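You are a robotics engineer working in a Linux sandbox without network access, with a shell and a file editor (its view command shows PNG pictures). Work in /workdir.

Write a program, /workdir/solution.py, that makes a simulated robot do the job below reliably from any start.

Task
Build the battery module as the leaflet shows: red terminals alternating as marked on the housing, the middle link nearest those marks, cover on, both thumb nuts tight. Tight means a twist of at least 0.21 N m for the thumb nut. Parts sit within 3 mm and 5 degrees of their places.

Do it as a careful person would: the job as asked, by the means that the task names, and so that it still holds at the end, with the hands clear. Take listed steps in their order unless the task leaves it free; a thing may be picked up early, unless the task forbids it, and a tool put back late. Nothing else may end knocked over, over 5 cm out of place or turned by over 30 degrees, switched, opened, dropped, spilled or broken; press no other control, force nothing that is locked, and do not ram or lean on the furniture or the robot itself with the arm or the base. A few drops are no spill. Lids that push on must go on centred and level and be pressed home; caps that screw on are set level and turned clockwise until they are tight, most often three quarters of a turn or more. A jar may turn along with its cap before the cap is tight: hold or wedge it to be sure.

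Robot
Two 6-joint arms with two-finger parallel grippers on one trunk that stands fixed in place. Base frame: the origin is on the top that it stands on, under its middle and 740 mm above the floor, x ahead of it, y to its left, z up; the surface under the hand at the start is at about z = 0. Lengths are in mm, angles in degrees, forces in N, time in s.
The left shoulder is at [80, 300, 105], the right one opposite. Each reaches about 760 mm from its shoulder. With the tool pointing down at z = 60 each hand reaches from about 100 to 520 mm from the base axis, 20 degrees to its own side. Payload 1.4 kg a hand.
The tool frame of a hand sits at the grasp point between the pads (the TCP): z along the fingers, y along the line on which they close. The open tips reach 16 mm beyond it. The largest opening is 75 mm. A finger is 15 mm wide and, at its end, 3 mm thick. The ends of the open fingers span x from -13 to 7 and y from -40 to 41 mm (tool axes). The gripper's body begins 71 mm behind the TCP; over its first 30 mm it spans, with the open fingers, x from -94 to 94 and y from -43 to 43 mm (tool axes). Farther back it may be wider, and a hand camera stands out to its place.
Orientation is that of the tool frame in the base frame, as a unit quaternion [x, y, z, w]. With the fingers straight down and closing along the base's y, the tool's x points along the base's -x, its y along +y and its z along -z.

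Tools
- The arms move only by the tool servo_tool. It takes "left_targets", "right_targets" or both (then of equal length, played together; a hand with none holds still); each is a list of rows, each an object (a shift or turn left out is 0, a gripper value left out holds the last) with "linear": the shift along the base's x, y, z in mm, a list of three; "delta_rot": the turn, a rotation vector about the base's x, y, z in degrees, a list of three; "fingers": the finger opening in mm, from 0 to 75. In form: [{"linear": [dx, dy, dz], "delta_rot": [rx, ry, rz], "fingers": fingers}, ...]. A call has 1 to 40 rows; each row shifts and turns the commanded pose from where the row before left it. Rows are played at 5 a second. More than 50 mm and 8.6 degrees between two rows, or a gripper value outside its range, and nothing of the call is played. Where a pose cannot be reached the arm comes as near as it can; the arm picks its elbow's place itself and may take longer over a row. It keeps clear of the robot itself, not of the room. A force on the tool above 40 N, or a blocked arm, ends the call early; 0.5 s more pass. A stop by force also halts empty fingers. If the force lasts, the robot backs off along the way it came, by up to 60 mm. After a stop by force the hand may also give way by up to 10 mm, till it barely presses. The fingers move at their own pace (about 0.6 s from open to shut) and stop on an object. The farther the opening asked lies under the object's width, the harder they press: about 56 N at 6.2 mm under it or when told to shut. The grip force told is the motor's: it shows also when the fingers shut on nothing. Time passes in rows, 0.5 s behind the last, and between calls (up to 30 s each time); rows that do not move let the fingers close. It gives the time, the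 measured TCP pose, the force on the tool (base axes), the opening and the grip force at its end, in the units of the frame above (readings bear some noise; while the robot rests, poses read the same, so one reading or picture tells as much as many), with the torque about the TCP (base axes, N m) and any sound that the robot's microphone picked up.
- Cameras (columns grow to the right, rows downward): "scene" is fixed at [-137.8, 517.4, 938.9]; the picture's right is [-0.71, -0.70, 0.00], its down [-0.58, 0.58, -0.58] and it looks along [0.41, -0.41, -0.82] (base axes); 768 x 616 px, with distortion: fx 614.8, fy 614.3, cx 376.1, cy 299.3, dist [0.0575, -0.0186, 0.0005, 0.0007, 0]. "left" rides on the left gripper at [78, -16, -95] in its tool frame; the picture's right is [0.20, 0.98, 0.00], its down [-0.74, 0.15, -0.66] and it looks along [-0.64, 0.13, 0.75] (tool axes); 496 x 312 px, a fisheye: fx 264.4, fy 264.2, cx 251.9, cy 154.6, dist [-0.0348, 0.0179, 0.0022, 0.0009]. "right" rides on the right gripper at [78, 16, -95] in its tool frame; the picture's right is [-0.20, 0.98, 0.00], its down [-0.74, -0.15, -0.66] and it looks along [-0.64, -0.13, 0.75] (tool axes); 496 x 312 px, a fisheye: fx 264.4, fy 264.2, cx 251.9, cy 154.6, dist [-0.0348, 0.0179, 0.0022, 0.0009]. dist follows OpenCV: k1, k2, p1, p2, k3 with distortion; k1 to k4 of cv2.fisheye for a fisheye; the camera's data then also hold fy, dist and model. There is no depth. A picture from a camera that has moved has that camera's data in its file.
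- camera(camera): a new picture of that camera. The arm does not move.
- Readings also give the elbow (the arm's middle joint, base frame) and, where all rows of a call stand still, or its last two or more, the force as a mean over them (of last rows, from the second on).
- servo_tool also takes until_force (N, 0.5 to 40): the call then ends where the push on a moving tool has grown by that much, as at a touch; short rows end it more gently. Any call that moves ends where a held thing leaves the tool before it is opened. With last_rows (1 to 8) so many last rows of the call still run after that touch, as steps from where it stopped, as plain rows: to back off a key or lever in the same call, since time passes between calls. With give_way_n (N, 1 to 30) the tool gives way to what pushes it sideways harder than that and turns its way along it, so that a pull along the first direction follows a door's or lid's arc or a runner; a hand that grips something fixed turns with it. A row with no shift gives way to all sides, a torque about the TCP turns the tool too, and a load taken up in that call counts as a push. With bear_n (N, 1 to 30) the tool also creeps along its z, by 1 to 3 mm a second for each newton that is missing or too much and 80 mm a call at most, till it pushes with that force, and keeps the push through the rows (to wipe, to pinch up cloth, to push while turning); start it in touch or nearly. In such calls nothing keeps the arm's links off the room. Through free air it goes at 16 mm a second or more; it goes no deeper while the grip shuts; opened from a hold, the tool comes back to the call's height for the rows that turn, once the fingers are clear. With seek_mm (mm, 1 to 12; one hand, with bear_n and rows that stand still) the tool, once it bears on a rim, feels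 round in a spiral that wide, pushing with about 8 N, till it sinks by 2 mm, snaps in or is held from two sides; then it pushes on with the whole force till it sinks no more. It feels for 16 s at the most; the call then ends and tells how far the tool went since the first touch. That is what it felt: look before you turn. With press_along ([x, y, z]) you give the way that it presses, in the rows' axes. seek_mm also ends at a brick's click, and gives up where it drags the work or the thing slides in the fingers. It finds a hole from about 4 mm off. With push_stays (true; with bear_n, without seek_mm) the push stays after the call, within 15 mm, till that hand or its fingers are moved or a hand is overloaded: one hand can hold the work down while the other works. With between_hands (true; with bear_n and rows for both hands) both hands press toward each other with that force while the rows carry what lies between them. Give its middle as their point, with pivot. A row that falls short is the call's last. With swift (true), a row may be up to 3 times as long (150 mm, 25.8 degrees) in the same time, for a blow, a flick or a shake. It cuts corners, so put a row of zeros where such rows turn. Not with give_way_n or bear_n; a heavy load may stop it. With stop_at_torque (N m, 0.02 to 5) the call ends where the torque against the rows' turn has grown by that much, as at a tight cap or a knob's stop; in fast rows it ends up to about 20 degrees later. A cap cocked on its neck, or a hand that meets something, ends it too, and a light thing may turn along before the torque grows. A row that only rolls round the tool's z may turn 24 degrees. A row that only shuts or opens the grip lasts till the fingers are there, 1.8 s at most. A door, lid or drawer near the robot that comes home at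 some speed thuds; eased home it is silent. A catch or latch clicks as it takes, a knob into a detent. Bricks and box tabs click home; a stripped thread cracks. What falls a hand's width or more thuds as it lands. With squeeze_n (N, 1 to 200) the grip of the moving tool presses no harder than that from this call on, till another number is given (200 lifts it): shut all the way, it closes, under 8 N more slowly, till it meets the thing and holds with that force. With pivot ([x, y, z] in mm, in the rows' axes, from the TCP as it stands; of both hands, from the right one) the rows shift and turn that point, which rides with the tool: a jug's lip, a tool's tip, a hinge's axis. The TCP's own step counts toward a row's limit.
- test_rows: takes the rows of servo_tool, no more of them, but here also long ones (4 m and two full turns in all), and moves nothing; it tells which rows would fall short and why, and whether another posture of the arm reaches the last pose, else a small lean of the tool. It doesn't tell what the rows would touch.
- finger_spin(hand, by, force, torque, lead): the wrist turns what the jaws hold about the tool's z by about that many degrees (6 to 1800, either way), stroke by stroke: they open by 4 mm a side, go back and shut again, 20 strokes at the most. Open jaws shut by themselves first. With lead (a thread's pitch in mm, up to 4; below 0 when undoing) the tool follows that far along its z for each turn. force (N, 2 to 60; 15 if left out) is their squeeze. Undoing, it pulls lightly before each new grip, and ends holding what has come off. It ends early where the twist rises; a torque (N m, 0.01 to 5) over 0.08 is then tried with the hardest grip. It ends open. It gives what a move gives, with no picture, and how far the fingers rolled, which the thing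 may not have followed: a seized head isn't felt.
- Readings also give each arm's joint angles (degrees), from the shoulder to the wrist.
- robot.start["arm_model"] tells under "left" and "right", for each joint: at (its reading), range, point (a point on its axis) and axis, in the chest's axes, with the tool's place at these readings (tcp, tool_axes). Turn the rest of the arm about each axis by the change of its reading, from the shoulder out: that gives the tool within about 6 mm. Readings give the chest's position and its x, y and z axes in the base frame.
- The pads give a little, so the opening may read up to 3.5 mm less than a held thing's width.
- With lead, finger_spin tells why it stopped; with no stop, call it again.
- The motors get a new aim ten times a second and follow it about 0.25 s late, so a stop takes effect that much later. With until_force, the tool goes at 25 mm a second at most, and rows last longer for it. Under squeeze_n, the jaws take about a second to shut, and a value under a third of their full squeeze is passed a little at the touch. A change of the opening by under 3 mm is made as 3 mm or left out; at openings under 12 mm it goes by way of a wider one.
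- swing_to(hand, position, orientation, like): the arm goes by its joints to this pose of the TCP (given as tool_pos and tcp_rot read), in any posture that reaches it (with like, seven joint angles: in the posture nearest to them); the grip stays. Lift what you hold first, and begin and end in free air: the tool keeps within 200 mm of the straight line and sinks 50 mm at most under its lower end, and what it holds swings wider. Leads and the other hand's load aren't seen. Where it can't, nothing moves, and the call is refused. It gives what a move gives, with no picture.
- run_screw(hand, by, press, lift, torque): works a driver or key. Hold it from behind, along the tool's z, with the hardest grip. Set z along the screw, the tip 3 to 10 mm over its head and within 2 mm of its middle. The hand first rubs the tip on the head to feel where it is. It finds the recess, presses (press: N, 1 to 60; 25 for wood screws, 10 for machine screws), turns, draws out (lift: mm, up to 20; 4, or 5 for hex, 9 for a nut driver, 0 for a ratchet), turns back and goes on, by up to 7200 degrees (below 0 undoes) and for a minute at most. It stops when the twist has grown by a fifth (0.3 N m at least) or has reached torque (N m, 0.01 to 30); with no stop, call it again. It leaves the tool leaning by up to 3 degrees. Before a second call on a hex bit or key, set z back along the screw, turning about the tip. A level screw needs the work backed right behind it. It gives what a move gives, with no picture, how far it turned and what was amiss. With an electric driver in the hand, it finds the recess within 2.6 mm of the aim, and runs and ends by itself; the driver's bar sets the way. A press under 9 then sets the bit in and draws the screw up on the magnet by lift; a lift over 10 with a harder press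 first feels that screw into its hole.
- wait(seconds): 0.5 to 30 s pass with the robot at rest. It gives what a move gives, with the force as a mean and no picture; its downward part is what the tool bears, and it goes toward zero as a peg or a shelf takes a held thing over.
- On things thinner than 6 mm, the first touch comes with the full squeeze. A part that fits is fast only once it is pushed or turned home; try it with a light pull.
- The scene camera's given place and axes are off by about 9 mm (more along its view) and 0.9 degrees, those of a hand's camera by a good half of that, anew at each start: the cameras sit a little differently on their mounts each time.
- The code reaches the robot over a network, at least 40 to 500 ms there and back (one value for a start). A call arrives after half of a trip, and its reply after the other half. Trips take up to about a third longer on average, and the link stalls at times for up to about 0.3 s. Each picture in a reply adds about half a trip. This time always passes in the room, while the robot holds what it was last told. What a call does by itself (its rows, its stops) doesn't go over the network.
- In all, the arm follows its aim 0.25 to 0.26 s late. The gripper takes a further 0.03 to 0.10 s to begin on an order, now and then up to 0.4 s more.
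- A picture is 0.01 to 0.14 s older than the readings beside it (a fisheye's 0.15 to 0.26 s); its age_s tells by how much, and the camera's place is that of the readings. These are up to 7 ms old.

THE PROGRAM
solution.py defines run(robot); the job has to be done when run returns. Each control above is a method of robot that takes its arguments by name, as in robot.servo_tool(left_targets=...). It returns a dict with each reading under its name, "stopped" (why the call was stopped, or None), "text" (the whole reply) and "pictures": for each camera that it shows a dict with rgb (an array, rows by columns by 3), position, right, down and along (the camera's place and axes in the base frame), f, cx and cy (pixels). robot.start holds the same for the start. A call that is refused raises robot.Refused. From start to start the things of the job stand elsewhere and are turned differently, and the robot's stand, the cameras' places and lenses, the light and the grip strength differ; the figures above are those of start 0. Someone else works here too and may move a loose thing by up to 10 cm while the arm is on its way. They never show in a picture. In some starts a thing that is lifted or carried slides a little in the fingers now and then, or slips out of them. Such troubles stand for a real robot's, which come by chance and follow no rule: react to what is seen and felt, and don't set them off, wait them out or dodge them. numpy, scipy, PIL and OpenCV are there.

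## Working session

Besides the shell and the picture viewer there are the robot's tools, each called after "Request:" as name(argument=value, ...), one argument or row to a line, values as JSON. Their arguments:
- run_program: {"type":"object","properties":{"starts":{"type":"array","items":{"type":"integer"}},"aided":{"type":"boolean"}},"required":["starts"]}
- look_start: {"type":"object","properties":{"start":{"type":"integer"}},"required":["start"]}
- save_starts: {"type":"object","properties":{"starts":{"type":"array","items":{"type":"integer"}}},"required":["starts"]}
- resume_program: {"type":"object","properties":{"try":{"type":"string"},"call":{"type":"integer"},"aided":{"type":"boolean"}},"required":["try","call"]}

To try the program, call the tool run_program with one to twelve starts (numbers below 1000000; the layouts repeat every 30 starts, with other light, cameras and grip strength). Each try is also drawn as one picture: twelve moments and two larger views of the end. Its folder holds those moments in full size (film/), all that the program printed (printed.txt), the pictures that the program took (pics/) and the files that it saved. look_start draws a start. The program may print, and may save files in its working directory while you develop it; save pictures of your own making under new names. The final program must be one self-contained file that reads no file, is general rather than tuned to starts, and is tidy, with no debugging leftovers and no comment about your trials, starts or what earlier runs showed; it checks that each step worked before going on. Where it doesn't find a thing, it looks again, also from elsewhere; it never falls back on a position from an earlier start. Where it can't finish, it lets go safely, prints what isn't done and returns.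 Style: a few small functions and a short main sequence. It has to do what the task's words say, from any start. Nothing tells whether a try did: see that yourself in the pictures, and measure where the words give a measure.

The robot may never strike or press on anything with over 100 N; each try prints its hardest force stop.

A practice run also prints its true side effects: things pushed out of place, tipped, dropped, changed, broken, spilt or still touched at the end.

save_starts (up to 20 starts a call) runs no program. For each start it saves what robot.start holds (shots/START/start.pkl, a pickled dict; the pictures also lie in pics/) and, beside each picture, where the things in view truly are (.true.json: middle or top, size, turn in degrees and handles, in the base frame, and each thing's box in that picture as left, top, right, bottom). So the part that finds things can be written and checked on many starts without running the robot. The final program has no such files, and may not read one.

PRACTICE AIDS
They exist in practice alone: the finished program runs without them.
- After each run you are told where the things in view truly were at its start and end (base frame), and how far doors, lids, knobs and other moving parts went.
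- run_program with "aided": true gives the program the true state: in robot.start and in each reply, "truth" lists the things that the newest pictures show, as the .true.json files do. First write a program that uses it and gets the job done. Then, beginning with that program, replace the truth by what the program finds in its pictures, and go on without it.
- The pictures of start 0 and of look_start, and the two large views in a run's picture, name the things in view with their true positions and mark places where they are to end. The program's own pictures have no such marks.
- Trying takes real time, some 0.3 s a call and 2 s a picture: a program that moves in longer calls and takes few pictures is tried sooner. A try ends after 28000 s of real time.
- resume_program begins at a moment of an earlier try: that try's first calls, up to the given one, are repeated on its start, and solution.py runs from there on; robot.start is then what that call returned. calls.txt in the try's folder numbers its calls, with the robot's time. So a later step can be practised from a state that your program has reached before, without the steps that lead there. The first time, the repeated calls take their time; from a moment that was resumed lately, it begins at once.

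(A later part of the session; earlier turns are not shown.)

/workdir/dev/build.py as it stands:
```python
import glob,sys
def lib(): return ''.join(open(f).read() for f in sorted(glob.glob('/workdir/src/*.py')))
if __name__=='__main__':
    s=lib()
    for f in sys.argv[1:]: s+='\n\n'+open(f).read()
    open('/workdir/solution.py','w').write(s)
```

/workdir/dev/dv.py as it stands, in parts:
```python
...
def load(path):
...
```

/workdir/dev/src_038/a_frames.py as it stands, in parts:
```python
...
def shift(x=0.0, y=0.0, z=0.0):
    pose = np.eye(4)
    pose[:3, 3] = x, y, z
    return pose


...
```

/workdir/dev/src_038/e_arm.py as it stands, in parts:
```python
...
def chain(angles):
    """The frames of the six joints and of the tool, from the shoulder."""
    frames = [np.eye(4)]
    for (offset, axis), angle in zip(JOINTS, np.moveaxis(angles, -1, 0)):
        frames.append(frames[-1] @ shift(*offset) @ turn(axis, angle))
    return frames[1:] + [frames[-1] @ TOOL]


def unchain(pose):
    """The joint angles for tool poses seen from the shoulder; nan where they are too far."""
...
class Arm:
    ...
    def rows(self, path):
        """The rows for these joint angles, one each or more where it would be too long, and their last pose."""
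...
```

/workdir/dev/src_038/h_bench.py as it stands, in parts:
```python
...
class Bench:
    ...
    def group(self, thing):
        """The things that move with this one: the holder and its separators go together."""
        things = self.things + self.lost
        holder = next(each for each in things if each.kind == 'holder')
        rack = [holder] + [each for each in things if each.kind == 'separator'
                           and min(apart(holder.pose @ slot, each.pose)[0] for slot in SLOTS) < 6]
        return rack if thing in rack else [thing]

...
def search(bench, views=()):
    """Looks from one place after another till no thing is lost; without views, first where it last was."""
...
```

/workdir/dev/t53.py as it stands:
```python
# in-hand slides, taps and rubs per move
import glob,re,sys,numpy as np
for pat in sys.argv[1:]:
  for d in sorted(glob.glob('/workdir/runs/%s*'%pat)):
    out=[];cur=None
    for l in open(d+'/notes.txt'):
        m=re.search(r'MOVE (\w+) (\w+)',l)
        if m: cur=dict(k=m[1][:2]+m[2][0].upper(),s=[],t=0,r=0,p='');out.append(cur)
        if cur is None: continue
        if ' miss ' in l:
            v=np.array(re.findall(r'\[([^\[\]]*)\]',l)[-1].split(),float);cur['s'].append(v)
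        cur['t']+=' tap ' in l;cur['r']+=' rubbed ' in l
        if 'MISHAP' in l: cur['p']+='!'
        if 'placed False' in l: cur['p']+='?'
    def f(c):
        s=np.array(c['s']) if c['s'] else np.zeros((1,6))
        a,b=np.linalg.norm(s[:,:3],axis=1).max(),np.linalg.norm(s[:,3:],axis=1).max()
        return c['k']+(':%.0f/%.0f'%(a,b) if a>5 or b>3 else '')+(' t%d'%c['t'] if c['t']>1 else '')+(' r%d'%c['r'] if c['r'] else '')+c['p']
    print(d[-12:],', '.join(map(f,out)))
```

Request:
run_program(
  starts=[92],
  aided=true,
)

```text
start 92: the program crashed; ended at 12 s after 4 calls; force stops 0; side effects: none; picture: runs/039_start92/film.png
truly, at the start (base frame, mm): small cell middle [364.0, 250.0, 54.0], turned -27.0 degrees; small cell middle [154.0, 180.0, 54.0], turned -57.0 degrees; small cell middle [272.0, 76.0, 54.0], turned 123.0 degrees; small cell middle [468.0, -17.0, 54.0], turned 83.0 degrees; cell separator middle [444.0, -316.0, 55.0], turned -75.0 degrees; cell link middle [155.0, -299.0, 9.0], turned -75.0 degrees; cell separator middle [455.0, -357.0, 55.0], turned -75.0 degrees; cell link middle [358.0, -339.0, 9.0], turned -44.0 degrees; cell separator middle [466.0, -397.0, 55.0], turned -75.0 degrees; cell link middle [345.0, -411.0, 9.0], turned 33.0 degrees; module cover middle [156.0, -77.0, 13.0], turned 127.0 degrees; thumb nut middle [436.0, 169.0, 8.0], turned 150.0 degrees; thumb nut middle [265.0, -260.0, 8.0], turned 177.0 degrees; slotted holder middle [455.0, -357.0, 17.0], turned -75.0 degrees; module housing middle [373.0, -100.0, 77.0], turned -90.0 degrees; leaflet middle [638.0, -73.0, 133.0], turned -90.0 degrees
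truly, at the end (base frame, mm): small cell middle [364.0, 250.0, 54.0], turned -27.0 degrees; small cell middle [154.0, 180.0, 54.0], turned -57.0 degrees; small cell middle [272.0, 76.0, 54.0], turned 123.0 degrees; small cell middle [468.0, -17.0, 54.0], turned 83.0 degrees; cell separator middle [444.0, -316.0, 55.0], turned -75.0 degrees; cell link middle [155.0, -299.0, 9.0], turned -75.0 degrees; cell separator middle [455.0, -357.0, 55.0], turned -75.0 degrees; cell link middle [358.0, -339.0, 9.0], turned -44.0 degrees; cell separator middle [466.0, -397.0, 55.0], turned -75.0 degrees; cell link middle [345.0, -411.0, 9.0], turned 33.0 degrees; module cover middle [156.0, -77.0, 13.0], turned 127.0 degrees; thumb nut middle [436.0, 169.0, 8.0], turned 150.0 degrees; thumb nut middle [265.0, -260.0, 8.0], turned 177.0 degrees; module housing middle [373.0, -100.0, 77.0], turned -90.0 degrees; slotted holder middle [455.0, -357.0, 17.0], turned -75.0 degrees
Traceback (most recent call last):
  File "solution.py", line 1923, in run
    go(a,a.solve(shift(60,60,170)@T));a.follow(a.line(shift(25,0,0)@T),shake=8)
    ~~^^^^^^^^^^^^^^^^^^^^^^^^^^^^^^^
  File "solution.py", line 1917, in go
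    try: arm.follow(arm.sweep(q),shake=0)
                    ~~~~~~~~~^^^
  File "solution.py", line 714, in sweep
    moments = ease(int(times[-1] * 1.4) + 2) * times[-1]
                   ~~~^^^^^^^^^^^^^^^^^
ValueError: cannot convert float NaN to integer
```

```bash
cd /workdir/dev; sed -i 's/shift(60,60,170)@T/shift(60,120,120)@T/' x14.py; python3 - <<'E'
import build;exec(build.lib())
q=np.array([-76,48,59,37,11,1.]);T=chain(q)[-1]
print(unchain(shift(60,120,120)@T),unchain(shift(25,0,0)@T))
E
python3 build.py spy.py x14.py
```

```text
[-63.97530489  24.54232018  69.14321633  52.86790676  17.8681516
  11.2001269 ] [-73.31664063  50.24283935  54.90290501  39.30854557  12.56882147
   3.22393061]
```

Request:
run_program(
  starts=[92],
  aided=true,
)

```text
start 92: the program ran to its end; ended at 69 s after 140 calls; force stops 0; side effects: none; picture: runs/040_start92/film.png
truly, at the start (base frame, mm): small cell middle [364.0, 250.0, 54.0], turned -27.0 degrees; small cell middle [154.0, 180.0, 54.0], turned -57.0 degrees; small cell middle [272.0, 76.0, 54.0], turned 123.0 degrees; small cell middle [468.0, -17.0, 54.0], turned 83.0 degrees; cell separator middle [444.0, -316.0, 55.0], turned -75.0 degrees; cell link middle [155.0, -299.0, 9.0], turned -75.0 degrees; cell separator middle [455.0, -357.0, 55.0], turned -75.0 degrees; cell link middle [358.0, -339.0, 9.0], turned -44.0 degrees; cell separator middle [466.0, -397.0, 55.0], turned -75.0 degrees; cell link middle [345.0, -411.0, 9.0], turned 33.0 degrees; module cover middle [156.0, -77.0, 13.0], turned 127.0 degrees; thumb nut middle [436.0, 169.0, 8.0], turned 150.0 degrees; thumb nut middle [265.0, -260.0, 8.0], turned 177.0 degrees; slotted holder middle [455.0,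 -357.0, 17.0], turned -75.0 degrees; module housing middle [373.0, -100.0, 77.0], turned -90.0 degrees; leaflet middle [638.0, -73.0, 133.0], turned -90.0 degrees
truly, at the end (base frame, mm): small cell middle [364.0, 250.0, 54.0], turned -27.0 degrees; small cell middle [154.0, 180.0, 54.0], turned -57.0 degrees; small cell middle [272.0, 76.0, 54.0], turned 123.0 degrees; small cell middle [468.0, -17.0, 54.0], turned 83.0 degrees; cell separator middle [444.0, -316.0, 55.0], turned -75.0 degrees; cell link middle [155.0, -299.0, 9.0], turned -75.0 degrees; cell separator middle [455.0, -357.0, 55.0], turned -75.0 degrees; cell link middle [358.0, -339.0, 9.0], turned -44.0 degrees; cell separator middle [466.0, -397.0, 55.0], turned -75.0 degrees; cell link middle [345.0, -411.0, 9.0], turned 33.0 degrees; module cover middle [156.0, -77.0, 13.0], turned 127.0 degrees; thumb nut middle [436.0, 169.0, 8.0], turned 150.0 degrees; thumb nut middle [265.0, -260.0, 8.0], turned 177.0 degrees; module housing middle [373.0, -100.0, 77.0], turned -90.0 degrees; slotted holder middle [455.0, -357.0, 17.0], turned -75.0 degrees
[-73.22  51.23  54.03  40.12  12.51   3.2 ] [194.2, -261.5, 43.8]
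opening 10.5 [-76.29  47.89  59.28  36.79  10.9    0.9 ] [165.6, -262.8, 49.1] still None
(1, 0, 0) ['ok', 'ok', 'ok', 'ok', 'ok']
(-1, 0, 0) ['ok', 'ok', 'ok', 'ok', '19.0']
(0, 1, 0) ['ok', 'ok', 'ok', 'ok', 'ok']
(0, -1, 0) ['ok', 'ok', 'ok', 'ok', '3.0']
(0, 0, 1) ['ok', 'ok', 'ok', 'ok', 'ok']
(0, 0, -1) ['ok', 'ok', 'ok', 'ok', 'ok']
(1, 0, 1) ['ok', 'ok', 'ok', 'ok', 'ok']
(1, 1, 1) ['ok', 'ok', 'ok', 'ok', 'ok']
opening 50.5 [-75.98  47.84  59.31  36.99  10.49   1.  ] [169.7, -261.2, 48.8] still None
(1, 0, 0) ['ok', 'ok', 'ok', 'ok', 'ok']
(-1, 0, 0) ['ok', 'ok', '12.0', '26.0', '44.0']
(0, 1, 0) ['ok', 'ok', 'ok', 'ok', 'ok']
(0, -1, 0) ['ok', 'ok', 'ok', '6.0', '26.0']
(0, 0, 1) ['ok', 'ok', 'ok', 'ok', 'ok']
(0, 0, -1) ['ok', 'ok', 'ok', 'ok', 'ok']
(1, 0, 1) ['ok', 'ok', 'ok', 'ok', 'ok']
(1, 1, 1) ['ok', 'ok', 'ok', 'ok', 'ok']
opening 74.8 [-75.16  47.85  59.23  37.21   9.69   1.1 ] [180.0, -258.7, 48.5] still None
(1, 0, 0) ['ok', 'ok', 'ok', 'ok', 'ok']
(-1, 0, 0) ['ok', '15.0', '21.0', '34.0', '50.0']
(0, 1, 0) ['ok', 'ok', 'ok', 'ok', 'ok']
(0, -1, 0) ['ok', 'ok', '19.0', '33.0', '51.0']
(0, 0, 1) ['ok', 'ok', 'ok', 'ok', 'ok']
(0, 0, -1) ['ok', 'ok', 'ok', '9.0', '27.0']
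(1, 0, 1) ['ok', 'ok', 'ok', 'ok', 'ok']
(1, 1, 1) ['ok', 'ok', 'ok', 'ok', 'ok']
None
row 1 (row 1: the arm would meet the other arm; short by 34.0 mm and 2.0 degrees; another posture of the arm reaches the last pose)
3 [179.8, -258.8, 49.4] []
3 [180.3, -258.8, 49.4] []
6 [181.5, -258.8, 49.4] []
20 [198.0, -262.8, 61.3] []
45.999762535095215
```

```bash
cd /workdir/dev; export OMP_NUM_THREADS=1 OPENBLAS_NUM_THREADS=1; cat > t77.py <<'E'
import pickle,sys,numpy as np,glob,re
np.set_printoptions(precision=1,suppress=True,linewidth=200)
d='/workdir/runs/'+sys.argv[1];L=pickle.load(open(d+'/log.pkl','rb'))
for k in range(int(sys.argv[2]),int(sys.argv[3])+1):
    n,kw,r=L[k]
    if n=='camera': continue
    s='left' if 'left_targets' in kw else 'right';rows=kw[s+'_targets']
    v=[v for m,v in r.items() if 'out of reach' in m or 'fall short' in m]
    v=re.findall(r'row (\d+): the arm (.*?); short by ([\d.]+)',v[0]) if v else []
    print(k,n[:4],s[0],len(rows),[np.round(x['linear']).astype(int).tolist() if 'linear' in x else x for x in rows[:4]],r.get(s+'_tool_pos',''),[(a,c) for a,b,c in v][:5])
for f in sorted(glob.glob(d+'/*[0-9].pkl'),key=lambda f:int(re.findall(r'(\d+)\.pkl',f)[0])):
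    k=int(re.findall(r'(\d+)\.pkl',f)[0])
    if int(sys.argv[2])<=k<=int(sys.argv[3]): print(f.split('/')[-1],[a['bias'] for a in pickle.load(open(f,'rb'))['arms']])
E
python3 t77.py 038_start92 268 346
```

```text
268 serv r 29 [[-7, -7, 3], [-1, -1, 1], [-1, -2, 3], [-2, -3, 5]] [235.9, -254.9, 402.9] []
269 serv l 2 [{'fingers': 40.0}, {}] [348.0, 116.5, 191.2] []
270 serv l 21 [[2, -6, -5], [0, -1, 3], [-1, -4, 8], [-3, -5, 14]] [170.8, -242.7, 56.9] []
272 test l 20 [[1, -1, -1], [-1, -3, -4], [-2, -8, -9], [-2, -6, -10]]  []
273 serv l 20 [[1, -1, -1], [-1, -3, -4], [-2, -8, -9], [-2, -6, -10]] [168.4, -265.6, 32.7] []
275 test l 18 [[-1, -3, -10], [0, -4, -7], [0, -4, -7], [8, 5, -14]]  []
276 serv l 18 [[-1, -3, -10], [0, -4, -7], [0, -4, -7], [8, 5, -14]] [171.2, -273.8, 17.7] []
277 test l 17 [[-4, -1, 13], [-3, 0, 2], [10, 6, -40], [-5, -4, 26]]  []
278 serv l 17 [[-4, -1, 13], [-3, 0, 2], [10, 6, -40], [-5, -4, 26]] [170.5, -274.8, 20.3] []
279 test l 17 [[-3, -1, 8], [-2, 0, 0], [9, 5, -35], [-5, -4, 26]]  []
280 serv l 17 [[-3, -1, 8], [-2, 0, 0], [9, 5, -35], [-5, -4, 26]] [170.1, -274.0, 22.0] []
281 test l 17 [[-3, 1, -12], [-2, 0, -2], [9, 4, -14], [-5, -4, 26]]  []
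282 serv l 17 [[-3, 1, -12], [-2, 0, -2], [9, 4, -14], [-5, -4, 26]] [169.3, -275.1, 17.5] []
283 test l 17 [[-2, -2, -13], [-1, -4, -3], [8, 7, -15], [-5, -4, 26]]  [('5', '13.0')]
284 test l 15 [[-2, -2, -13], [-1, -4, -3], [6, 5, -8], [-8, -6, 40]]  [('4', '5.0')]
285 test l 15 [[-2, -2, -13], [-1, -4, -3], [5, 4, -3], [-6, -5, 30]]  []
286 serv l 15 [[-2, -2, -13], [-1, -4, -3], [5, 4, -3], [-6, -5, 30]] [169.3, -278.2, 16.0] []
287 test l 17 [[-2, 0, -8], [-1, -1, -1], [7, 5, -19], [-5, -4, 26]]  [('5', '17.0')]
288 test l 15 [[-2, 0, -8], [-1, -1, -1], [6, 4, -12], [-8, -6, 40]]  [('4', '9.0')]
289 test l 15 [[-2, 0, -8], [-1, -1, -1], [5, 3, -7], [-6, -5, 30]]  [('4', '4.0')]
290 test l 15 [[-2, 0, -8], [-1, -1, -1], [4, 2, 0], [-3, -3, 16]]  []
291 serv l 15 [[-2, 0, -8], [-1, -1, -1], [4, 2, 0], [-3, -3, 16]] [169.3, -278.2, 15.8] []
292 test l 17 [[-1, 0, -7], [-1, -1, -1], [7, 6, -20], [-5, -4, 27]]  [('5', '17.0')]
293 test l 15 [[-1, 0, -7], [-1, -1, -1], [6, 4, -13], [-8, -6, 40]]  [('4', '10.0')]
294 test l 15 [[-1, 0, -7], [-1, -1, -1], [5, 3, -8], [-6, -5, 30]]  [('4', '5.0')]
295 test l 15 [[-1, 0, -7], [-1, -1, -1], [4, 2, -1], [-3, -3, 17]]  []
296 serv l 15 [[-1, 0, -7], [-1, -1, -1], [4, 2, -1], [-3, -3, 17]] [169.0, -278.8, 15.4] [('6', '3.0')]
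297 serv r 32 [[7, 1, -1], [0, -1, -1], [1, -2, -4], [1, -3, -6]] [238.3, -259.8, 388.9] [('5', '9.0')]
298 serv l 1 [{}] [169.3, -279.1, 15.5] []
299 serv l 2 [{'fingers': 51.6}, {}] [174.3, -278.0, 16.3] []
300 serv l 5 [[3, -2, 19], [0, 3, 4], [0, 8, 7], [0, 5, 3]] [169.7, -265.8, 38.5] []
301 serv l 5 [[-6, 1, 6], [0, 4, 3], [0, 7, 7], [0, 3, 4]] [164.2, -252.5, 58.5] []
302 serv l 5 [[-6, 0, 5], [0, 3, 4], [0, 7, 7], [0, 3, 4]] [158.5, -239.5, 76.4] []
303 serv l 5 [[-7, 0, 3], [0, 3, 4], [1, 7, 7], [0, 3, 4]] [154.0, -228.6, 96.4] []
304 serv l 5 [[-6, -2, 5], [0, 4, 3], [1, 7, 7], [0, 4, 3]] [147.9, -218.3, 116.9] []
305 test l 11 [[-8, -10, -1], [0, 0, 0], [6, -1, -20], [-11, 3, 38]]  []
306 serv l 11 [[-8, -10, -1], [0, 0, 0], [6, -1, -20], [-11, 3, 38]] [136.3, -219.5, 116.4] []
307 serv l 2 [{'fingers': 40.0}, {}] [136.1, -219.9, 117.2] []
308 serv l 6 [[6, -1, -10], [5, -4, -8], [12, -8, -21], [12, -6, -22]] [171.2, -242.9, 58.5] []
310 test l 20 [[-7, -9, 3], [0, -3, -4], [0, -7, -10], [-1, -5, -11]]  []
311 serv l 20 [[-7, -9, 3], [0, -3, -4], [0, -7, -10], [-1, -5, -11]] [169.0, -266.2, 37.6] []
312 test l 17 [[1, 0, -6], [2, 2, -6], [3, 2, -13], [-5, -3, 25]]  []
313 serv l 17 [[1, 0, -6], [2, 2, -6], [3, 2, -13], [-5, -3, 25]] [169.1, -266.6, 36.7] []
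314 test l 17 [[2, 1, -11], [1, 2, -5], [3, 2, -13], [-5, -3, 25]]  []
315 serv l 17 [[2, 1, -11], [1, 2, -5], [3, 2, -13], [-5, -3, 25]] [170.2, -263.9, 32.6] []
317 test l 18 [[-2, -4, -10], [-1, -4, -8], [-1, -4, -8], [8, 7, -15]]  []
318 serv l 18 [[-2, -4, -10], [-1, -4, -8], [-1, -4, -8], [8, 7, -15]] [170.9, -272.1, 15.6] []
319 test l 17 [[-4, 1, -9], [-3, -2, 3], [10, 5, -19], [-5, -4, 26]]  []
320 serv l 17 [[-4, 1, -9], [-3, -2, 3], [10, 5, -19], [-5, -4, 26]] [169.8, -273.4, 17.5] []
321 test l 17 [[-2, -1, 9], [-2, -1, 1], [8, 6, -36], [-5, -4, 26]]  []
322 serv l 17 [[-2, -1, 9], [-2, -1, 1], [8, 6, -36], [-5, -4, 26]] [170.1, -275.0, 18.6] []
323 test l 17 [[-3, 1, 2], [-2, 0, 0], [9, 4, -29], [-5, -4, 26]]  []
324 serv l 17 [[-3, 1, 2], [-2, 0, 0], [9, 4, -29], [-5, -4, 26]] [169.7, -275.1, 17.5] [('10', '11.0')]
325 serv r 32 [[1, -5, -3], [0, -2, -1], [1, -5, -3], [1, -8, -5]] [240.7, -260.6, 386.3] [('1', '4.0')]
326 serv l 1 [{}] [169.7, -275.1, 17.7] []
327 serv l 2 [{'fingers': 51.3}, {}] [175.1, -273.5, 17.6] []
328 serv l 5 [[0, -1, 16], [0, 4, 3], [0, 8, 7], [0, 4, 3]] [169.6, -265.8, 48.2] []
329 serv l 5 [[-6, -4, 15], [0, 4, 3], [0, 7, 7], [0, 3, 4]] [168.9, -264.5, 48.7] [('1', '4.0')]
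330 serv l 5 [[-8, -3, 1], [0, 0, -2], [0, 0, 6], [0, 0, 5]] [168.9, -264.4, 48.8] [('1', '8.0')]
331 serv l 5 [[-7, 2, 13], [0, 4, 3], [0, 7, 7], [0, 3, 4]] [168.9, -264.4, 48.9] [('1', '14.0')]
332 serv l 5 [[-9, -4, 18], [0, 1, -2], [0, 1, 3], [0, 0, -2]] [168.9, -264.4, 49.0] [('1', '21.0')]
333 serv l 5 [[-7, 2, 13], [0, 4, 3], [0, 7, 7], [0, 3, 4]] [168.9, -264.4, 49.1] [('1', '15.0')]
334 serv l 5 [[-9, -4, 18], [0, 1, -2], [0, 1, 3], [0, 0, -2]] [168.9, -264.4, 49.2] [('1', '19.0')]
335 serv l 5 [[-7, 2, 13], [0, 4, 3], [0, 7, 7], [0, 3, 4]] [168.8, -264.5, 49.2] [('1', '15.0')]
336 serv l 5 [[-8, -4, 18], [0, 1, -2], [0, 1, 3], [0, 0, -2]] [168.8, -264.5, 49.3] [('1', '21.0')]
337 serv l 5 [[-7, 2, 13], [0, 4, 3], [0, 7, 7], [0, 3, 4]] [168.8, -264.5, 49.4] [('1', '14.0')]
338 serv l 5 [[-9, -4, 16], [0, 1, -2], [0, 1, 3], [0, 0, -2]] [168.8, -264.5, 49.5] [('1', '19.0')]
339 test l 12 [[-9, -2, 3], [0, 0, 0], [5, 3, -26], [-5, -2, 24]]  [('1', '10.0')]
340 test l 11 [[-9, -2, 3], [0, 0, 0], [4, 2, -19], [-8, -4, 37]]  [('1', '10.0')]
341 test l 11 [[-9, -2, 3], [0, 0, 0], [3, 2, -14], [-6, -3, 27]]  [('1', '10.0')]
342 test l 11 [[-9, -2, 3], [0, 0, 0], [2, 1, -8], [-3, -1, 16]]  [('1', '10.0')]
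343 serv l 11 [[-9, -2, 3], [0, 0, 0], [2, 1, -8], [-3, -1, 16]] [168.8, -264.4, 49.6] [('1', '10.0')]
344 serv l 18 [[-5, 4, 6], [3, 3, 2], [8, 8, 5], [12, 13, 9]] [168.8, -263.9, 50.6] [('1', '8.0')]
345 serv l 24 [[-5, 4, 6], [3, 1, 2], [7, 3, 5], [12, 6, 9]] [168.8, -263.9, 50.8] [('1', '9.0')]
346 serv l 28 [[-7, 3, 7], [2, 2, 1], [5, 5, 4], [8, 9, 7]] [168.8, -263.8, 50.9] [('1', '11.0')]
loc270.pkl [array([ 0.2, -0.3, -0.3, -0. ,  0.1,  0.1]), array([-1. , -0.3,  0.2, -0.2, -0.7, -0.7])]
loc273.pkl [array([ 0.2, -0.3, -0.3, -0. ,  0.1,  0.1]), array([-1. , -0.3,  0.2, -0.2, -0.7, -0.7])]
mis296.pkl [array([-0.5, -0.6,  0.3, -0.4,  0.3, -0. ]), array([-1. , -0.3,  0.2, -0.2, -0.7, -0.7])]
ck306.pkl [array([-0.5, -0.6,  0.3, -0.4,  0.3, -0. ]), array([-1. , -0.3,  0.2, -0.2, -0.7, -0.7])]
loc308.pkl [array([-0.5, -0.6,  0.3, -0.4,  0.3, -0. ]), array([-1. , -0.3,  0.2, -0.2, -0.7, -0.7])]
loc315.pkl [array([-0.3,  0.2, -0.3,  0.3,  0.4, -0. ]), array([-1. , -0.3,  0.2, -0.2, -0.7, -0.7])]
mis324.pkl [array([-0.7,  0.1, -0.7,  0.5,  0.9, -0. ]), array([-1. , -0.3,  0.2, -0.2, -0.7, -0.7])]
ck343.pkl [array([-0.7,  0.1, -0.7,  0.5,  0.9, -0. ]), array([-1. , -0.3,  0.2, -0.2, -0.7, -0.7])]
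```

```bash
cd /workdir/dev; export OMP_NUM_THREADS=1 OPENBLAS_NUM_THREADS=1; cat ed.py; python3 t53.py 038 2>&1 | cut -c1-260 | head -60; python3 t74.py 2>&1 | tail -15; cat t74.py
```

```text
def sub(f,a,b,n=1):
    f='/workdir/src/'+f.removesuffix('.py')+'.py';s=open(f).read(); assert a in s,(f,a); open(f,'w').write(s.replace(a,b) if n==0 else s.replace(a,b,n))
def between(f,a,b,new):
    f='/workdir/src/'+f.removesuffix('.py')+'.py';s=open(f).read();i=s.index(a);j=s.index(b,i+1) if b else len(s);open(f,'w').write(s[:i]+new+s[j:])
038_start111 seR, seL, seR r3, ceL, ceL, ceL, ceL, liL, liL, liR!, liL, coL, nuL!, nuL, nuL!, nuL, nuL, nuR
038_start114 seR, seR, seR, ceR:5/1, ceR, ceR:11/3, ceL, ceR, liR, liR, liR, coR, coR, nuR t3 r10, nuR!, nuR!, nuL, nuL
/038_start54 seR, seR, seR, ceR, ceR, ceR, ceL, ceR, liR, liR!, liR, liR, coR, coR, nuR r1, nuR!, nuL!, nuR!, nuR!, nuL!, nuR, nuR!, nuR
/038_start69 seL, seL, seL:9/1, ceL, ceL, ceL, ceL, ceL, ceL, liL, liL, liL, coL, nuL, nuL r1
/038_start71 seR, seR, seR, ceL:6/1, ceR, ceL, ceL:6/0, liL:5/1, liR, liR!, liR, liL, coL t11 r40!, nuR, nuL
/038_start81 seR, seL, seR t3 r8, ceL, ceL!, ceL, ceL!, ceL, ceL, liL, liL, liL!, liL!, liL, liL!, liL, coL, nuL, nuL r1
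/038_start84 seR, seR, seR, ceR, ceR, ceR, ceL, ceR, liR!, liR, liR, liR, coR, coR, nuR r1, nuR!, nuL, nuR
/038_start88 seR, seR t3 r8, seR!, seR!, seR, ceL, ceL, ceL, ceL, liL!, liL, liR r2, liL, coL, nuL, nuL, nuR r1
/038_start89 seL, seL, seL:10/1, ceL, ceL, ceL, ceL, ceL, ceL, ceL, ceL, liL, liL, liL, liL, coL, nuL r1, nuL
/038_start92 seR, seR, seR, ceR, ceR, ceR, ceL, liR, liR, liL!, liL!, liR!, liR!, liR!, liR!, liR!, liR!, liR!, liR!, liR!, liR!, liR!, liR!, liR!, liR!, liR!, liR!, liR!
14 [(-0.1, 6), (0.0, 33), (0.1, 24), (0.2, 9)]
36 [(-2.1, 2), (-1.8, 1), (-1.7, 1), (-0.5, 3), (-0.4, 32), (-0.3, 42), (-0.2, 37), (-0.1, 11), (0.0, 11), (0.1, 10), (0.2, 6), (0.3, 3)]
66 [(-0.5, 3), (-0.4, 13), (-0.3, 3), (-0.2, 22), (-0.1, 4)]
27 [(-1.7, 1), (-1.5, 1), (-1.3, 2), (-1.2, 8), (-1.1, 7), (-1.0, 3), (-0.9, 4), (-0.8, 2), (-0.7, 3), (-0.6, 2), (-0.4, 2), (-0.2, 1), (-0.1, 7), (0.0, 14), (0.1, 5), (0.2, 5), (0.3, 3), (0.4, 1)]
move [(0, 55), (1, 16)]
70 [(0.3, 5), (0.4, 9), (0.5, 3), (0.6, 3), (0.7, 1)]
37.5 [(-0.5, 3), (-0.4, 9), (-0.3, 3), (-0.2, 1), (-0.1, 4), (0.0, 3), (0.1, 2), (0.2, 2), (0.3, 7), (0.4, 8), (0.5, 7), (0.6, 2), (0.7, 1)]
22 [(0.3, 2), (0.4, 3)]
import pickle,glob,numpy as np,collections
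C=collections.defaultdict(list)
for d in sorted(glob.glob('/workdir/runs/03[4]*/log.pkl')+glob.glob('/workdir/runs/029*/log.pkl')):
    L=pickle.load(open(d,'rb'))
    for k,(n,kw,r) in enumerate(L):
        if n!='servo_tool': continue
        s='left' if 'left_targets' in kw else 'right';f=kw[s+'_targets'][0].get('fingers')
        if f in(27,36,14,22,37.5,66,70):
            C[f].append(round(r[s+'_grip_width']-f,1))
            if f==27:
                p=next(x[2] for x in L[k-1::-1] if s+'_tool_pos' in x[2])
                C['move'].append(int(np.linalg.norm(np.subtract(r[s+'_tool_pos'],p[s+'_tool_pos'])[:2])+.5))
for f,v in C.items(): print(f,sorted(collections.Counter(v).items()))
```

```bash
cd /workdir/runs/038_start71; awk '/MOVE cover/{f=1} /MOVE nut/{f=0} f' notes.txt | grep -v -E "guess|measure|spot" | cut -c1-170 | head -90
```

```text
[374 c1058 r1203] MOVE cover left (19,0,30) 60 0 0 0 -5.04 [199.1 206.8 0 0 0 79.8] [372.6 0.8 132.5 0 0 92.8]
[378 c1072 r1213] locate cover 0.48 [-0.5 0.7 0 0 0 -0.3] [0.2 -1.8 0.7 0.3 0.1 0.1] 0.48
[381 c1078 r1217] locate cover 0.42 [-0.6 -0.9 0 0 0 -0.4] [-0.1 0.5 -0.4 0 0.1 0 ] 0.42
[386 c1088 r1223] gripped 13.40 59.30 [0.2 -1 0.7 0.2 0 0.1]
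[392 c1103 r1249] miss [0.56 -1.22 -3.48 0.33 -0.12 0.05] [0.4 -0.4 -0.2 0 -0.3 -0.2]
[396 c1121 r1267] tap 0 [-1.2 -0.4 20.3 0 -0.1 0 ] [0 0 0 0 0 -0.]
[397 c1125 r1272] lowered 4 [1.5 0.2 16.6 -1.4 0.9 0.1] [-1.4 -0.1 0.7]
[398 c1129 r1277] rubbed 9 [1.3 -2.2 12.8 -0.3 0 0 ] [6.2 -6.1 4.3]
[399 c1134 r1283] rubbed 9 [1.4 -1.7 12.6 -0.4 -0.2 0 ] [1.8 -3.1 -1.4]
[400 c1138 r1289] rubbed 9 [3.7 -1.6 10.9 -0.1 -0.3 0 ] [6.7 -6.5 2.3]
[401 c1142 r1295] rubbed 9 [1.7 -1.7 13 -0.3 -0.3 0 ] [5 -4.4 2.3]
[403 c1150 r1302] tap 1 [-0.9 1 21.4 0 -0.1 0 ] [0 0 0 0 0 -0.]
[404 c1154 r1308] lowered 4 [0.4 1.2 16.2 -1.1 0.9 0.1] [-0.5 1 0.6]
[405 c1158 r1313] rubbed 9 [0 -1.4 15.9 -0.9 0.5 0 ] [6.7 -6.9 4.6]
[406 c1162 r1319] rubbed 9 [-1.6 -3.5 15.9 -0.9 0.5 0 ] [6.4 -7.3 5.9]
[407 c1166 r1326] rubbed 9 [2.5 -2.5 11.6 0.2 -0.4 0 ] [4.7 -4.6 2.4]
[408 c1171 r1332] rubbed 9 [3 -2.5 11.7 0.1 -0.5 0 ] [1.2 -1.1 -1.1]
[411 c1175 r1341] miss [-0.29 -0.75 -1.42 -0.03 -0.45 -0.37] [0.3 -0.3 -0.2 0 0 0.1]
[413 c1185 r1349] tap 2 [0.1 -1.3 22 0.1 -0.1 0.1] [0 0 0 0 0 -0.]
[414 c1189 r1354] lowered 4 [0.7 1.1 16 -1 0.8 0.3] [5.4 -2.4 7.3]
[415 c1193 r1359] rubbed 9 [2.1 -0.2 15.8 -0.5 0.2 0.4] [7.3 -6.4 4.6]
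[416 c1197 r1365] rubbed 9 [1.6 -1.1 12.1 0 0 0.2] [0.7 -1.2 -2.5]
[417 c1202 r1370] rubbed 9 [2.1 -2.1 12 0.1 0 0.1] [2 -3.1 -1.1]
[418 c1206 r1375] rubbed 9 [2.1 -2.5 12.3 0 0.2 0 ] [7 -6.4 2.1]
[420 c1213 r1382] tap 3 [1.4 1.2 20.5 0 0.1 0.1] [0 0 0 0 0 -0.]
[421 c1217 r1385] lowered 4 [-0.3 0.5 15.8 -1.1 0.8 0.3] [4.2 -1.8 6.2]
[422 c1221 r1391] rubbed 9 [1.6 -1.2 15.3 -0.4 0.1 0.5] [5.9 -6 4.7]
[423 c1226 r1396] rubbed 9 [0.8 -1.1 15.4 -0.3 0.2 0.4] [6.5 -7 5.4]
[424 c1230 r1401] rubbed 9 [1.9 -4 9.5 0 -0.1 0 ] [4.8 -4.5 1.1]
[425 c1234 r1407] rubbed 9 [1.8 -2.8 9.6 0 -0.2 0.1] [6.6 -6.3 2.8]
[428 c1238 r1417] miss [1.21 -0.34 0.25 0.08 -0.42 0.1 ] [0.2 -0.1 0.1 0 0.2 0.1]
[432 c1256 r1432] tap 4 [-3.6 -1.1 22.5 -0.2 0.2 0 ] [0 0 0 0 0 -0.]
[433 c1260 r1436] lowered 4 [1.3 0.8 15.9 -1.2 0.7 0.1] [2 -0.7 3.9]
[434 c1264 r1443] rubbed 9 [0.7 -0.9 15.7 -0.8 0.3 0.1] [6.4 -6.3 5.5]
[435 c1268 r1449] rubbed 9 [0.4 -1.1 15.6 -0.8 0.3 -0.1] [2.6 -3.7 1.5]
[436 c1273 r1455] rubbed 9 [0.3 -3.2 15.8 -0.4 0.4 0.1] [6.2 -6.7 5.1]
[437 c1277 r1461] rubbed 9 [0.5 -3.6 15.7 -0.7 0.3 0.3] [6.4 -6.6 5.4]
[440 c1288 r1471] tap 5 [3.2 -1.5 21.7 -0.2 0.2 0.2] [0 0 0 0 0 -0.]
[441 c1292 r1476] lowered 4 [0.2 1.2 15.6 -1 0.7 0.1] [0.6 0 3 ]
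[442 c1296 r1482] rubbed 9 [1.3 -0.4 15.1 -0.3 0.2 0.2] [2 -3.1 0.9]
[443 c1301 r1489] rubbed 9 [1.2 -1.7 12 0.2 0 0.1] [7.3 -6.9 4.8]
[444 c1305 r1495] rubbed 9 [0.2 -2.9 11.8 -0.1 0.1 0 ] [4.9 -3.9 0.3]
[445 c1310 r1500] rubbed 9 [1 -2.4 10.4 0 -0.3 0.1] [6.5 -6 4.1]
[448 c1313 r1509] miss [0.04 1.45 1.17 0.19 -0.03 0.08] [0.2 0 0.3 0 0.4 0.1]
[450 c1323 r1517] tap 6 [-1.6 1.4 19.8 0 0 0 ] [0 0 0 0 0 -0.]
[451 c1327 r1521] lowered 4 [-0.5 1 16.4 -1.1 0.9 -0.1] [2.3 -1.2 4.6]
[452 c1331 r1527] rubbed 9 [2.1 -0.4 15.9 -0.4 0.3 0.3] [6.3 -6 6.2]
[453 c1336 r1533] rubbed 9 [0.9 -2.7 16 -0.5 0.4 0.2] [7.2 -7.4 4.1]
[454 c1340 r1539] rubbed 9 [0.4 -2.3 15.8 -1 0.3 0.1] [3.3 -4.4 2.6]
[455 c1344 r1545] rubbed 9 [1.9 -2.2 15.5 -0.5 0.3 0.4] [5.3 -4.8 4 ]
[457 c1352 r1552] tap 7 [-1.6 -1.2 20.8 0.2 -0.1 0 ] [0 0 0 0 0 -0.]
[458 c1355 r1557] lowered 4 [1.9 0.6 15.8 -1.2 0.8 0.3] [-4.6 2.1 -1 ]
[459 c1360 r1563] rubbed 9 [0.9 -1.4 15.8 -0.7 0.4 0.3] [3.8 -5.3 3 ]
[460 c1364 r1569] rubbed 9 [1.2 -3.5 16.1 -0.8 0.5 0.4] [6.3 -5.5 5.5]
[461 c1368 r1575] rubbed 9 [-0.6 -3.3 16.3 -0.7 0.7 0.2] [4 -5.6 4.7]
[462 c1373 r1581] rubbed 9 [3.8 -1.8 10.3 0.4 -0.6 0.1] [7.3 -6.6 2.6]
[462 c1373 r1581] MISHAP the cover does not go into its place
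[471 c1391 r1603] miss [1 -1 2.31 -0.17 0.14 0.07] [-0.2 0.5 1.7 0.2 0.2 0.1]
[475 c1408 r1617] tap 0 [0.4 -0.1 19.1 0.1 -0.2 0.1] [0 0 0 0 0 -0.]
[476 c1412 r1622] lowered 4 [-0.7 0.5 14.7 -0.8 0.9 -0.1] [-3 2.1 -2.9]
[477 c1416 r1627] rubbed 9 [0.6 -0.7 15.2 -0.5 0.3 0 ] [6 -6.1 4.8]
[478 c1421 r1632] rubbed 9 [1.3 -2.1 12.3 -0.1 -0.1 0 ] [5.4 -6 1.4]
[479 c1425 r1638] rubbed 9 [2.3 -2.9 12 -0.3 -0.2 -0.1] [1.5 -3.5 -1.6]
[480 c1429 r1644] rubbed 9 [2.1 -3.7 11.1 -0.1 -0.3 0 ] [4.4 -4.7 1.7]
[481 c1433 r1647] tap 1 [-0.8 0.5 20.9 0 -0.2 -0.2] [0 0 0 0 0 -0.]
[482 c1437 r1652] lowered 4 [0.3 0.6 14.5 -1.2 0.8 0.1] [1.1 0 3.1]
[483 c1441 r1658] rubbed 9 [1.7 -0.9 15.3 -0.3 0.1 0.2] [6.9 -6 4.5]
[484 c1446 r1664] rubbed 9 [-1 -2.1 14.9 -0.9 0.6 0.1] [4.3 -4.4 1.4]
[485 c1450 r1670] rubbed 9 [-0.8 -4.4 15.1 -0.5 0.7 -0.1] [7.4 -5.4 3.7]
[486 c1454 r1676] rubbed 9 [0.5 -3.7 15.1 -0.5 0.7 0.2] [7.6 -6.6 4.2]
[490 c1462 r1689] miss [0.21 0.61 -1.53 0.24 -0.32 0.09] [-0.2 0.6 1.7 0.1 0.2 0 ]
[491 c1468 r1694] tap 2 [0.3 -1.1 19.2 0 -0.1 0.1] [0 0 0 0 0 -0.]
[492 c1472 r1698] lowered 4 [-0.1 0 4.9 -0.3 -0.1 0 ] [6.3 -4.2 2.6]
[493 c1475 r1702] lowered -3 [-0.2 0.2 0.1 -0.4 0.1 -0.1] [0.5 -0.5 -1.8]
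[497 c1479 r1712] placed True [0 -0.5 -1.3 1.3 0.6 -0.2]
[497 c1479 r1712] checkpoint
```

```bash
cd /workdir/dev; cat > t78.py <<'E'
import glob,re,collections,numpy as np
F=collections.defaultdict(list);S=collections.defaultdict(list)
for f in sorted(glob.glob('/workdir/runs/03[48]*/notes.txt')+glob.glob('/workdir/runs/02[89]*/notes.txt')):
    kind=None;seq=[]
    def flush():
        if kind and any(x[0]=='r' for x in seq) and kind!='nut': S[kind].append((f.split('/')[-2],' '.join(seq[:28])))
    for l in open(f):
        m=re.search(r'MOVE (\w+)',l)
        if m: flush();kind=m.group(1);seq=[];tapped=False
        if '] tap' in l: tapped=True
        m=re.search(r'(lowered|rubbed) (\S+) \[(.*?)\]',l)
        if m and tapped:
            v=[float(x) for x in m.group(3).split()];F[kind,m.group(1),m.group(2) if kind!='nut' else ''].append(v[2]);seq.append(m.group(1)[0]+'%.0f'%v[2])
    flush()
for k,v in sorted(F.items()): print(k,len(v),sorted(collections.Counter(np.round(v).astype(int).tolist()).items()))
for k,v in S.items():
    for x in v: print(k,*x)
E
python3 t78.py
```

```text
('cell', 'lowered', '-3') 45 [(-1, 1), (0, 41), (1, 2), (2, 1)]
('cell', 'lowered', '17') 115 [(14, 1), (15, 2), (16, 39), (17, 45), (18, 26), (19, 2)]
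('cell', 'lowered', '27') 160 [(24, 2), (25, 3), (26, 30), (27, 53), (28, 39), (29, 20), (30, 11), (31, 1), (38, 1)]
('cell', 'rubbed', '32') 4 [(32, 3), (33, 1)]
('cover', 'lowered', '-3') 38 [(-1, 2), (0, 31), (1, 5)]
('cover', 'lowered', '4') 52 [(3, 1), (4, 8), (5, 12), (6, 8), (7, 3), (8, 1), (9, 1), (14, 1), (15, 6), (16, 10), (17, 1)]
('cover', 'rubbed', '9') 72 [(7, 1), (8, 2), (9, 5), (10, 8), (11, 2), (12, 9), (13, 3), (14, 2), (15, 26), (16, 14)]
('link', 'lowered', '-2') 117 [(0, 53), (1, 50), (2, 2), (3, 2), (4, 1), (6, 1), (8, 1), (9, 1), (10, 5), (11, 1)]
('link', 'lowered', '-3') 117 [(0, 72), (1, 44), (2, 1)]
('link', 'rubbed', '3') 10 [(3, 2), (4, 5), (5, 2), (9, 1)]
('nut', 'lowered', '') 382 [(-5, 1), (-2, 2), (-1, 1), (0, 5), (1, 6), (2, 3), (4, 9), (5, 44), (6, 142), (7, 31), (8, 2), (9, 2), (10, 26), (11, 19), (12, 4), (13, 8), (14, 11), (15, 9), (16, 16), (17, 15), (18, 14), (19, 7), (20, 4), (21, 1)]
('nut', 'rubbed', '') 83 [(5, 8), (6, 17), (7, 1), (8, 1), (10, 24), (11, 32)]
('separator', 'lowered', '-3') 120 [(-2, 1), (-1, 18), (0, 83), (1, 17), (3, 1)]
('separator', 'lowered', '27') 134 [(25, 2), (26, 16), (27, 31), (28, 38), (29, 14), (30, 7), (31, 4), (33, 4), (34, 1), (35, 2), (36, 1), (38, 1), (39, 6), (40, 7)]
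('separator', 'rubbed', '32') 80 [(31, 3), (32, 16), (33, 19), (34, 12), (35, 15), (36, 2), (37, 4), (38, 1), (39, 7), (40, 1)]
separator 028_start41 l36 r34 r34 r33 r37 l31 l0
separator 028_start52 l39 r39 r34 r33 r33 l39 r39 r35 r33 r32 l-1
separator 028_start53 l39 r34 r33 r33 r32 l40 r36 r32 r33 r32 l30 l0
separator 029_start40 l40 r35 r33 r31 l0
separator 029_start40 l40 r40 r31 l-0
separator 029_start45 l40 r39 r32 r32 l0
separator 029_start46 l34 r37 r37 r36 r35 l33 r34 r35 r33 r32 l-0
separator 029_start48 l35 r34 r33 r33 r34 l40 r34 r33 r34 r33 l28 l1
separator 034_start37 l39 r39 r39 r31 l27 l0
separator 034_start56 l40 r32 r32 r32 l0
separator 034_start58 l39 r35 r35 r35 r35 l39 r35 r33 r32 r35 l33 r33 r35 r32 l-0
separator 038_start111 l35 r32 r32 r32 l1
separator 038_start81 l33 r34 r34 r33 r32 l40 r39 r39 r37 r38 l28 l1
separator 038_start88 l33 r33 r34 r35 r35 l38 r33 r35 r33 r35 l26 l-1
cover 028_start41 l15 r14 r15 r7 l0
cover 028_start52 l16 r15 r15 r15 r8 l0
cover 029_start30 l16 r15 r9 l1
cover 029_start40 l15 r15 r15 r15 r15 l15 r15 r15 r15 r15 l15 r15 r15 r8 l0
cover 029_start48 l16 r9 r10 r10 r9 l7 l1
cover 034_start39 l9 r10 r10 r9 r9 l0
cover 034_start56 l15 r15 r14 r15 r15 l8 l-0
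cover 038_start71 l17 r13 r13 r11 r13 l16 r16 r16 r12 r12 l16 r16 r12 r12 r12 l16 r15 r15 r10 r10 l16 r16 r16 r16 r16 l16 r15 r12
link 029_start46 l6 r4 l0
link 029_start48 l10 r4 l-0
link 029_start48 l10 r3 l0
link 034_start36 l9 r5 l-0
link 034_start37 l10 r3 l1
link 034_start39 l10 r4 l0
link 034_start56 l10 r4 l0
link 034_start57 l8 r5 l0
link 038_start88 l11 r9 r4 l1
cell 034_start57 l38 r32 r33 r32 r32 l17
```

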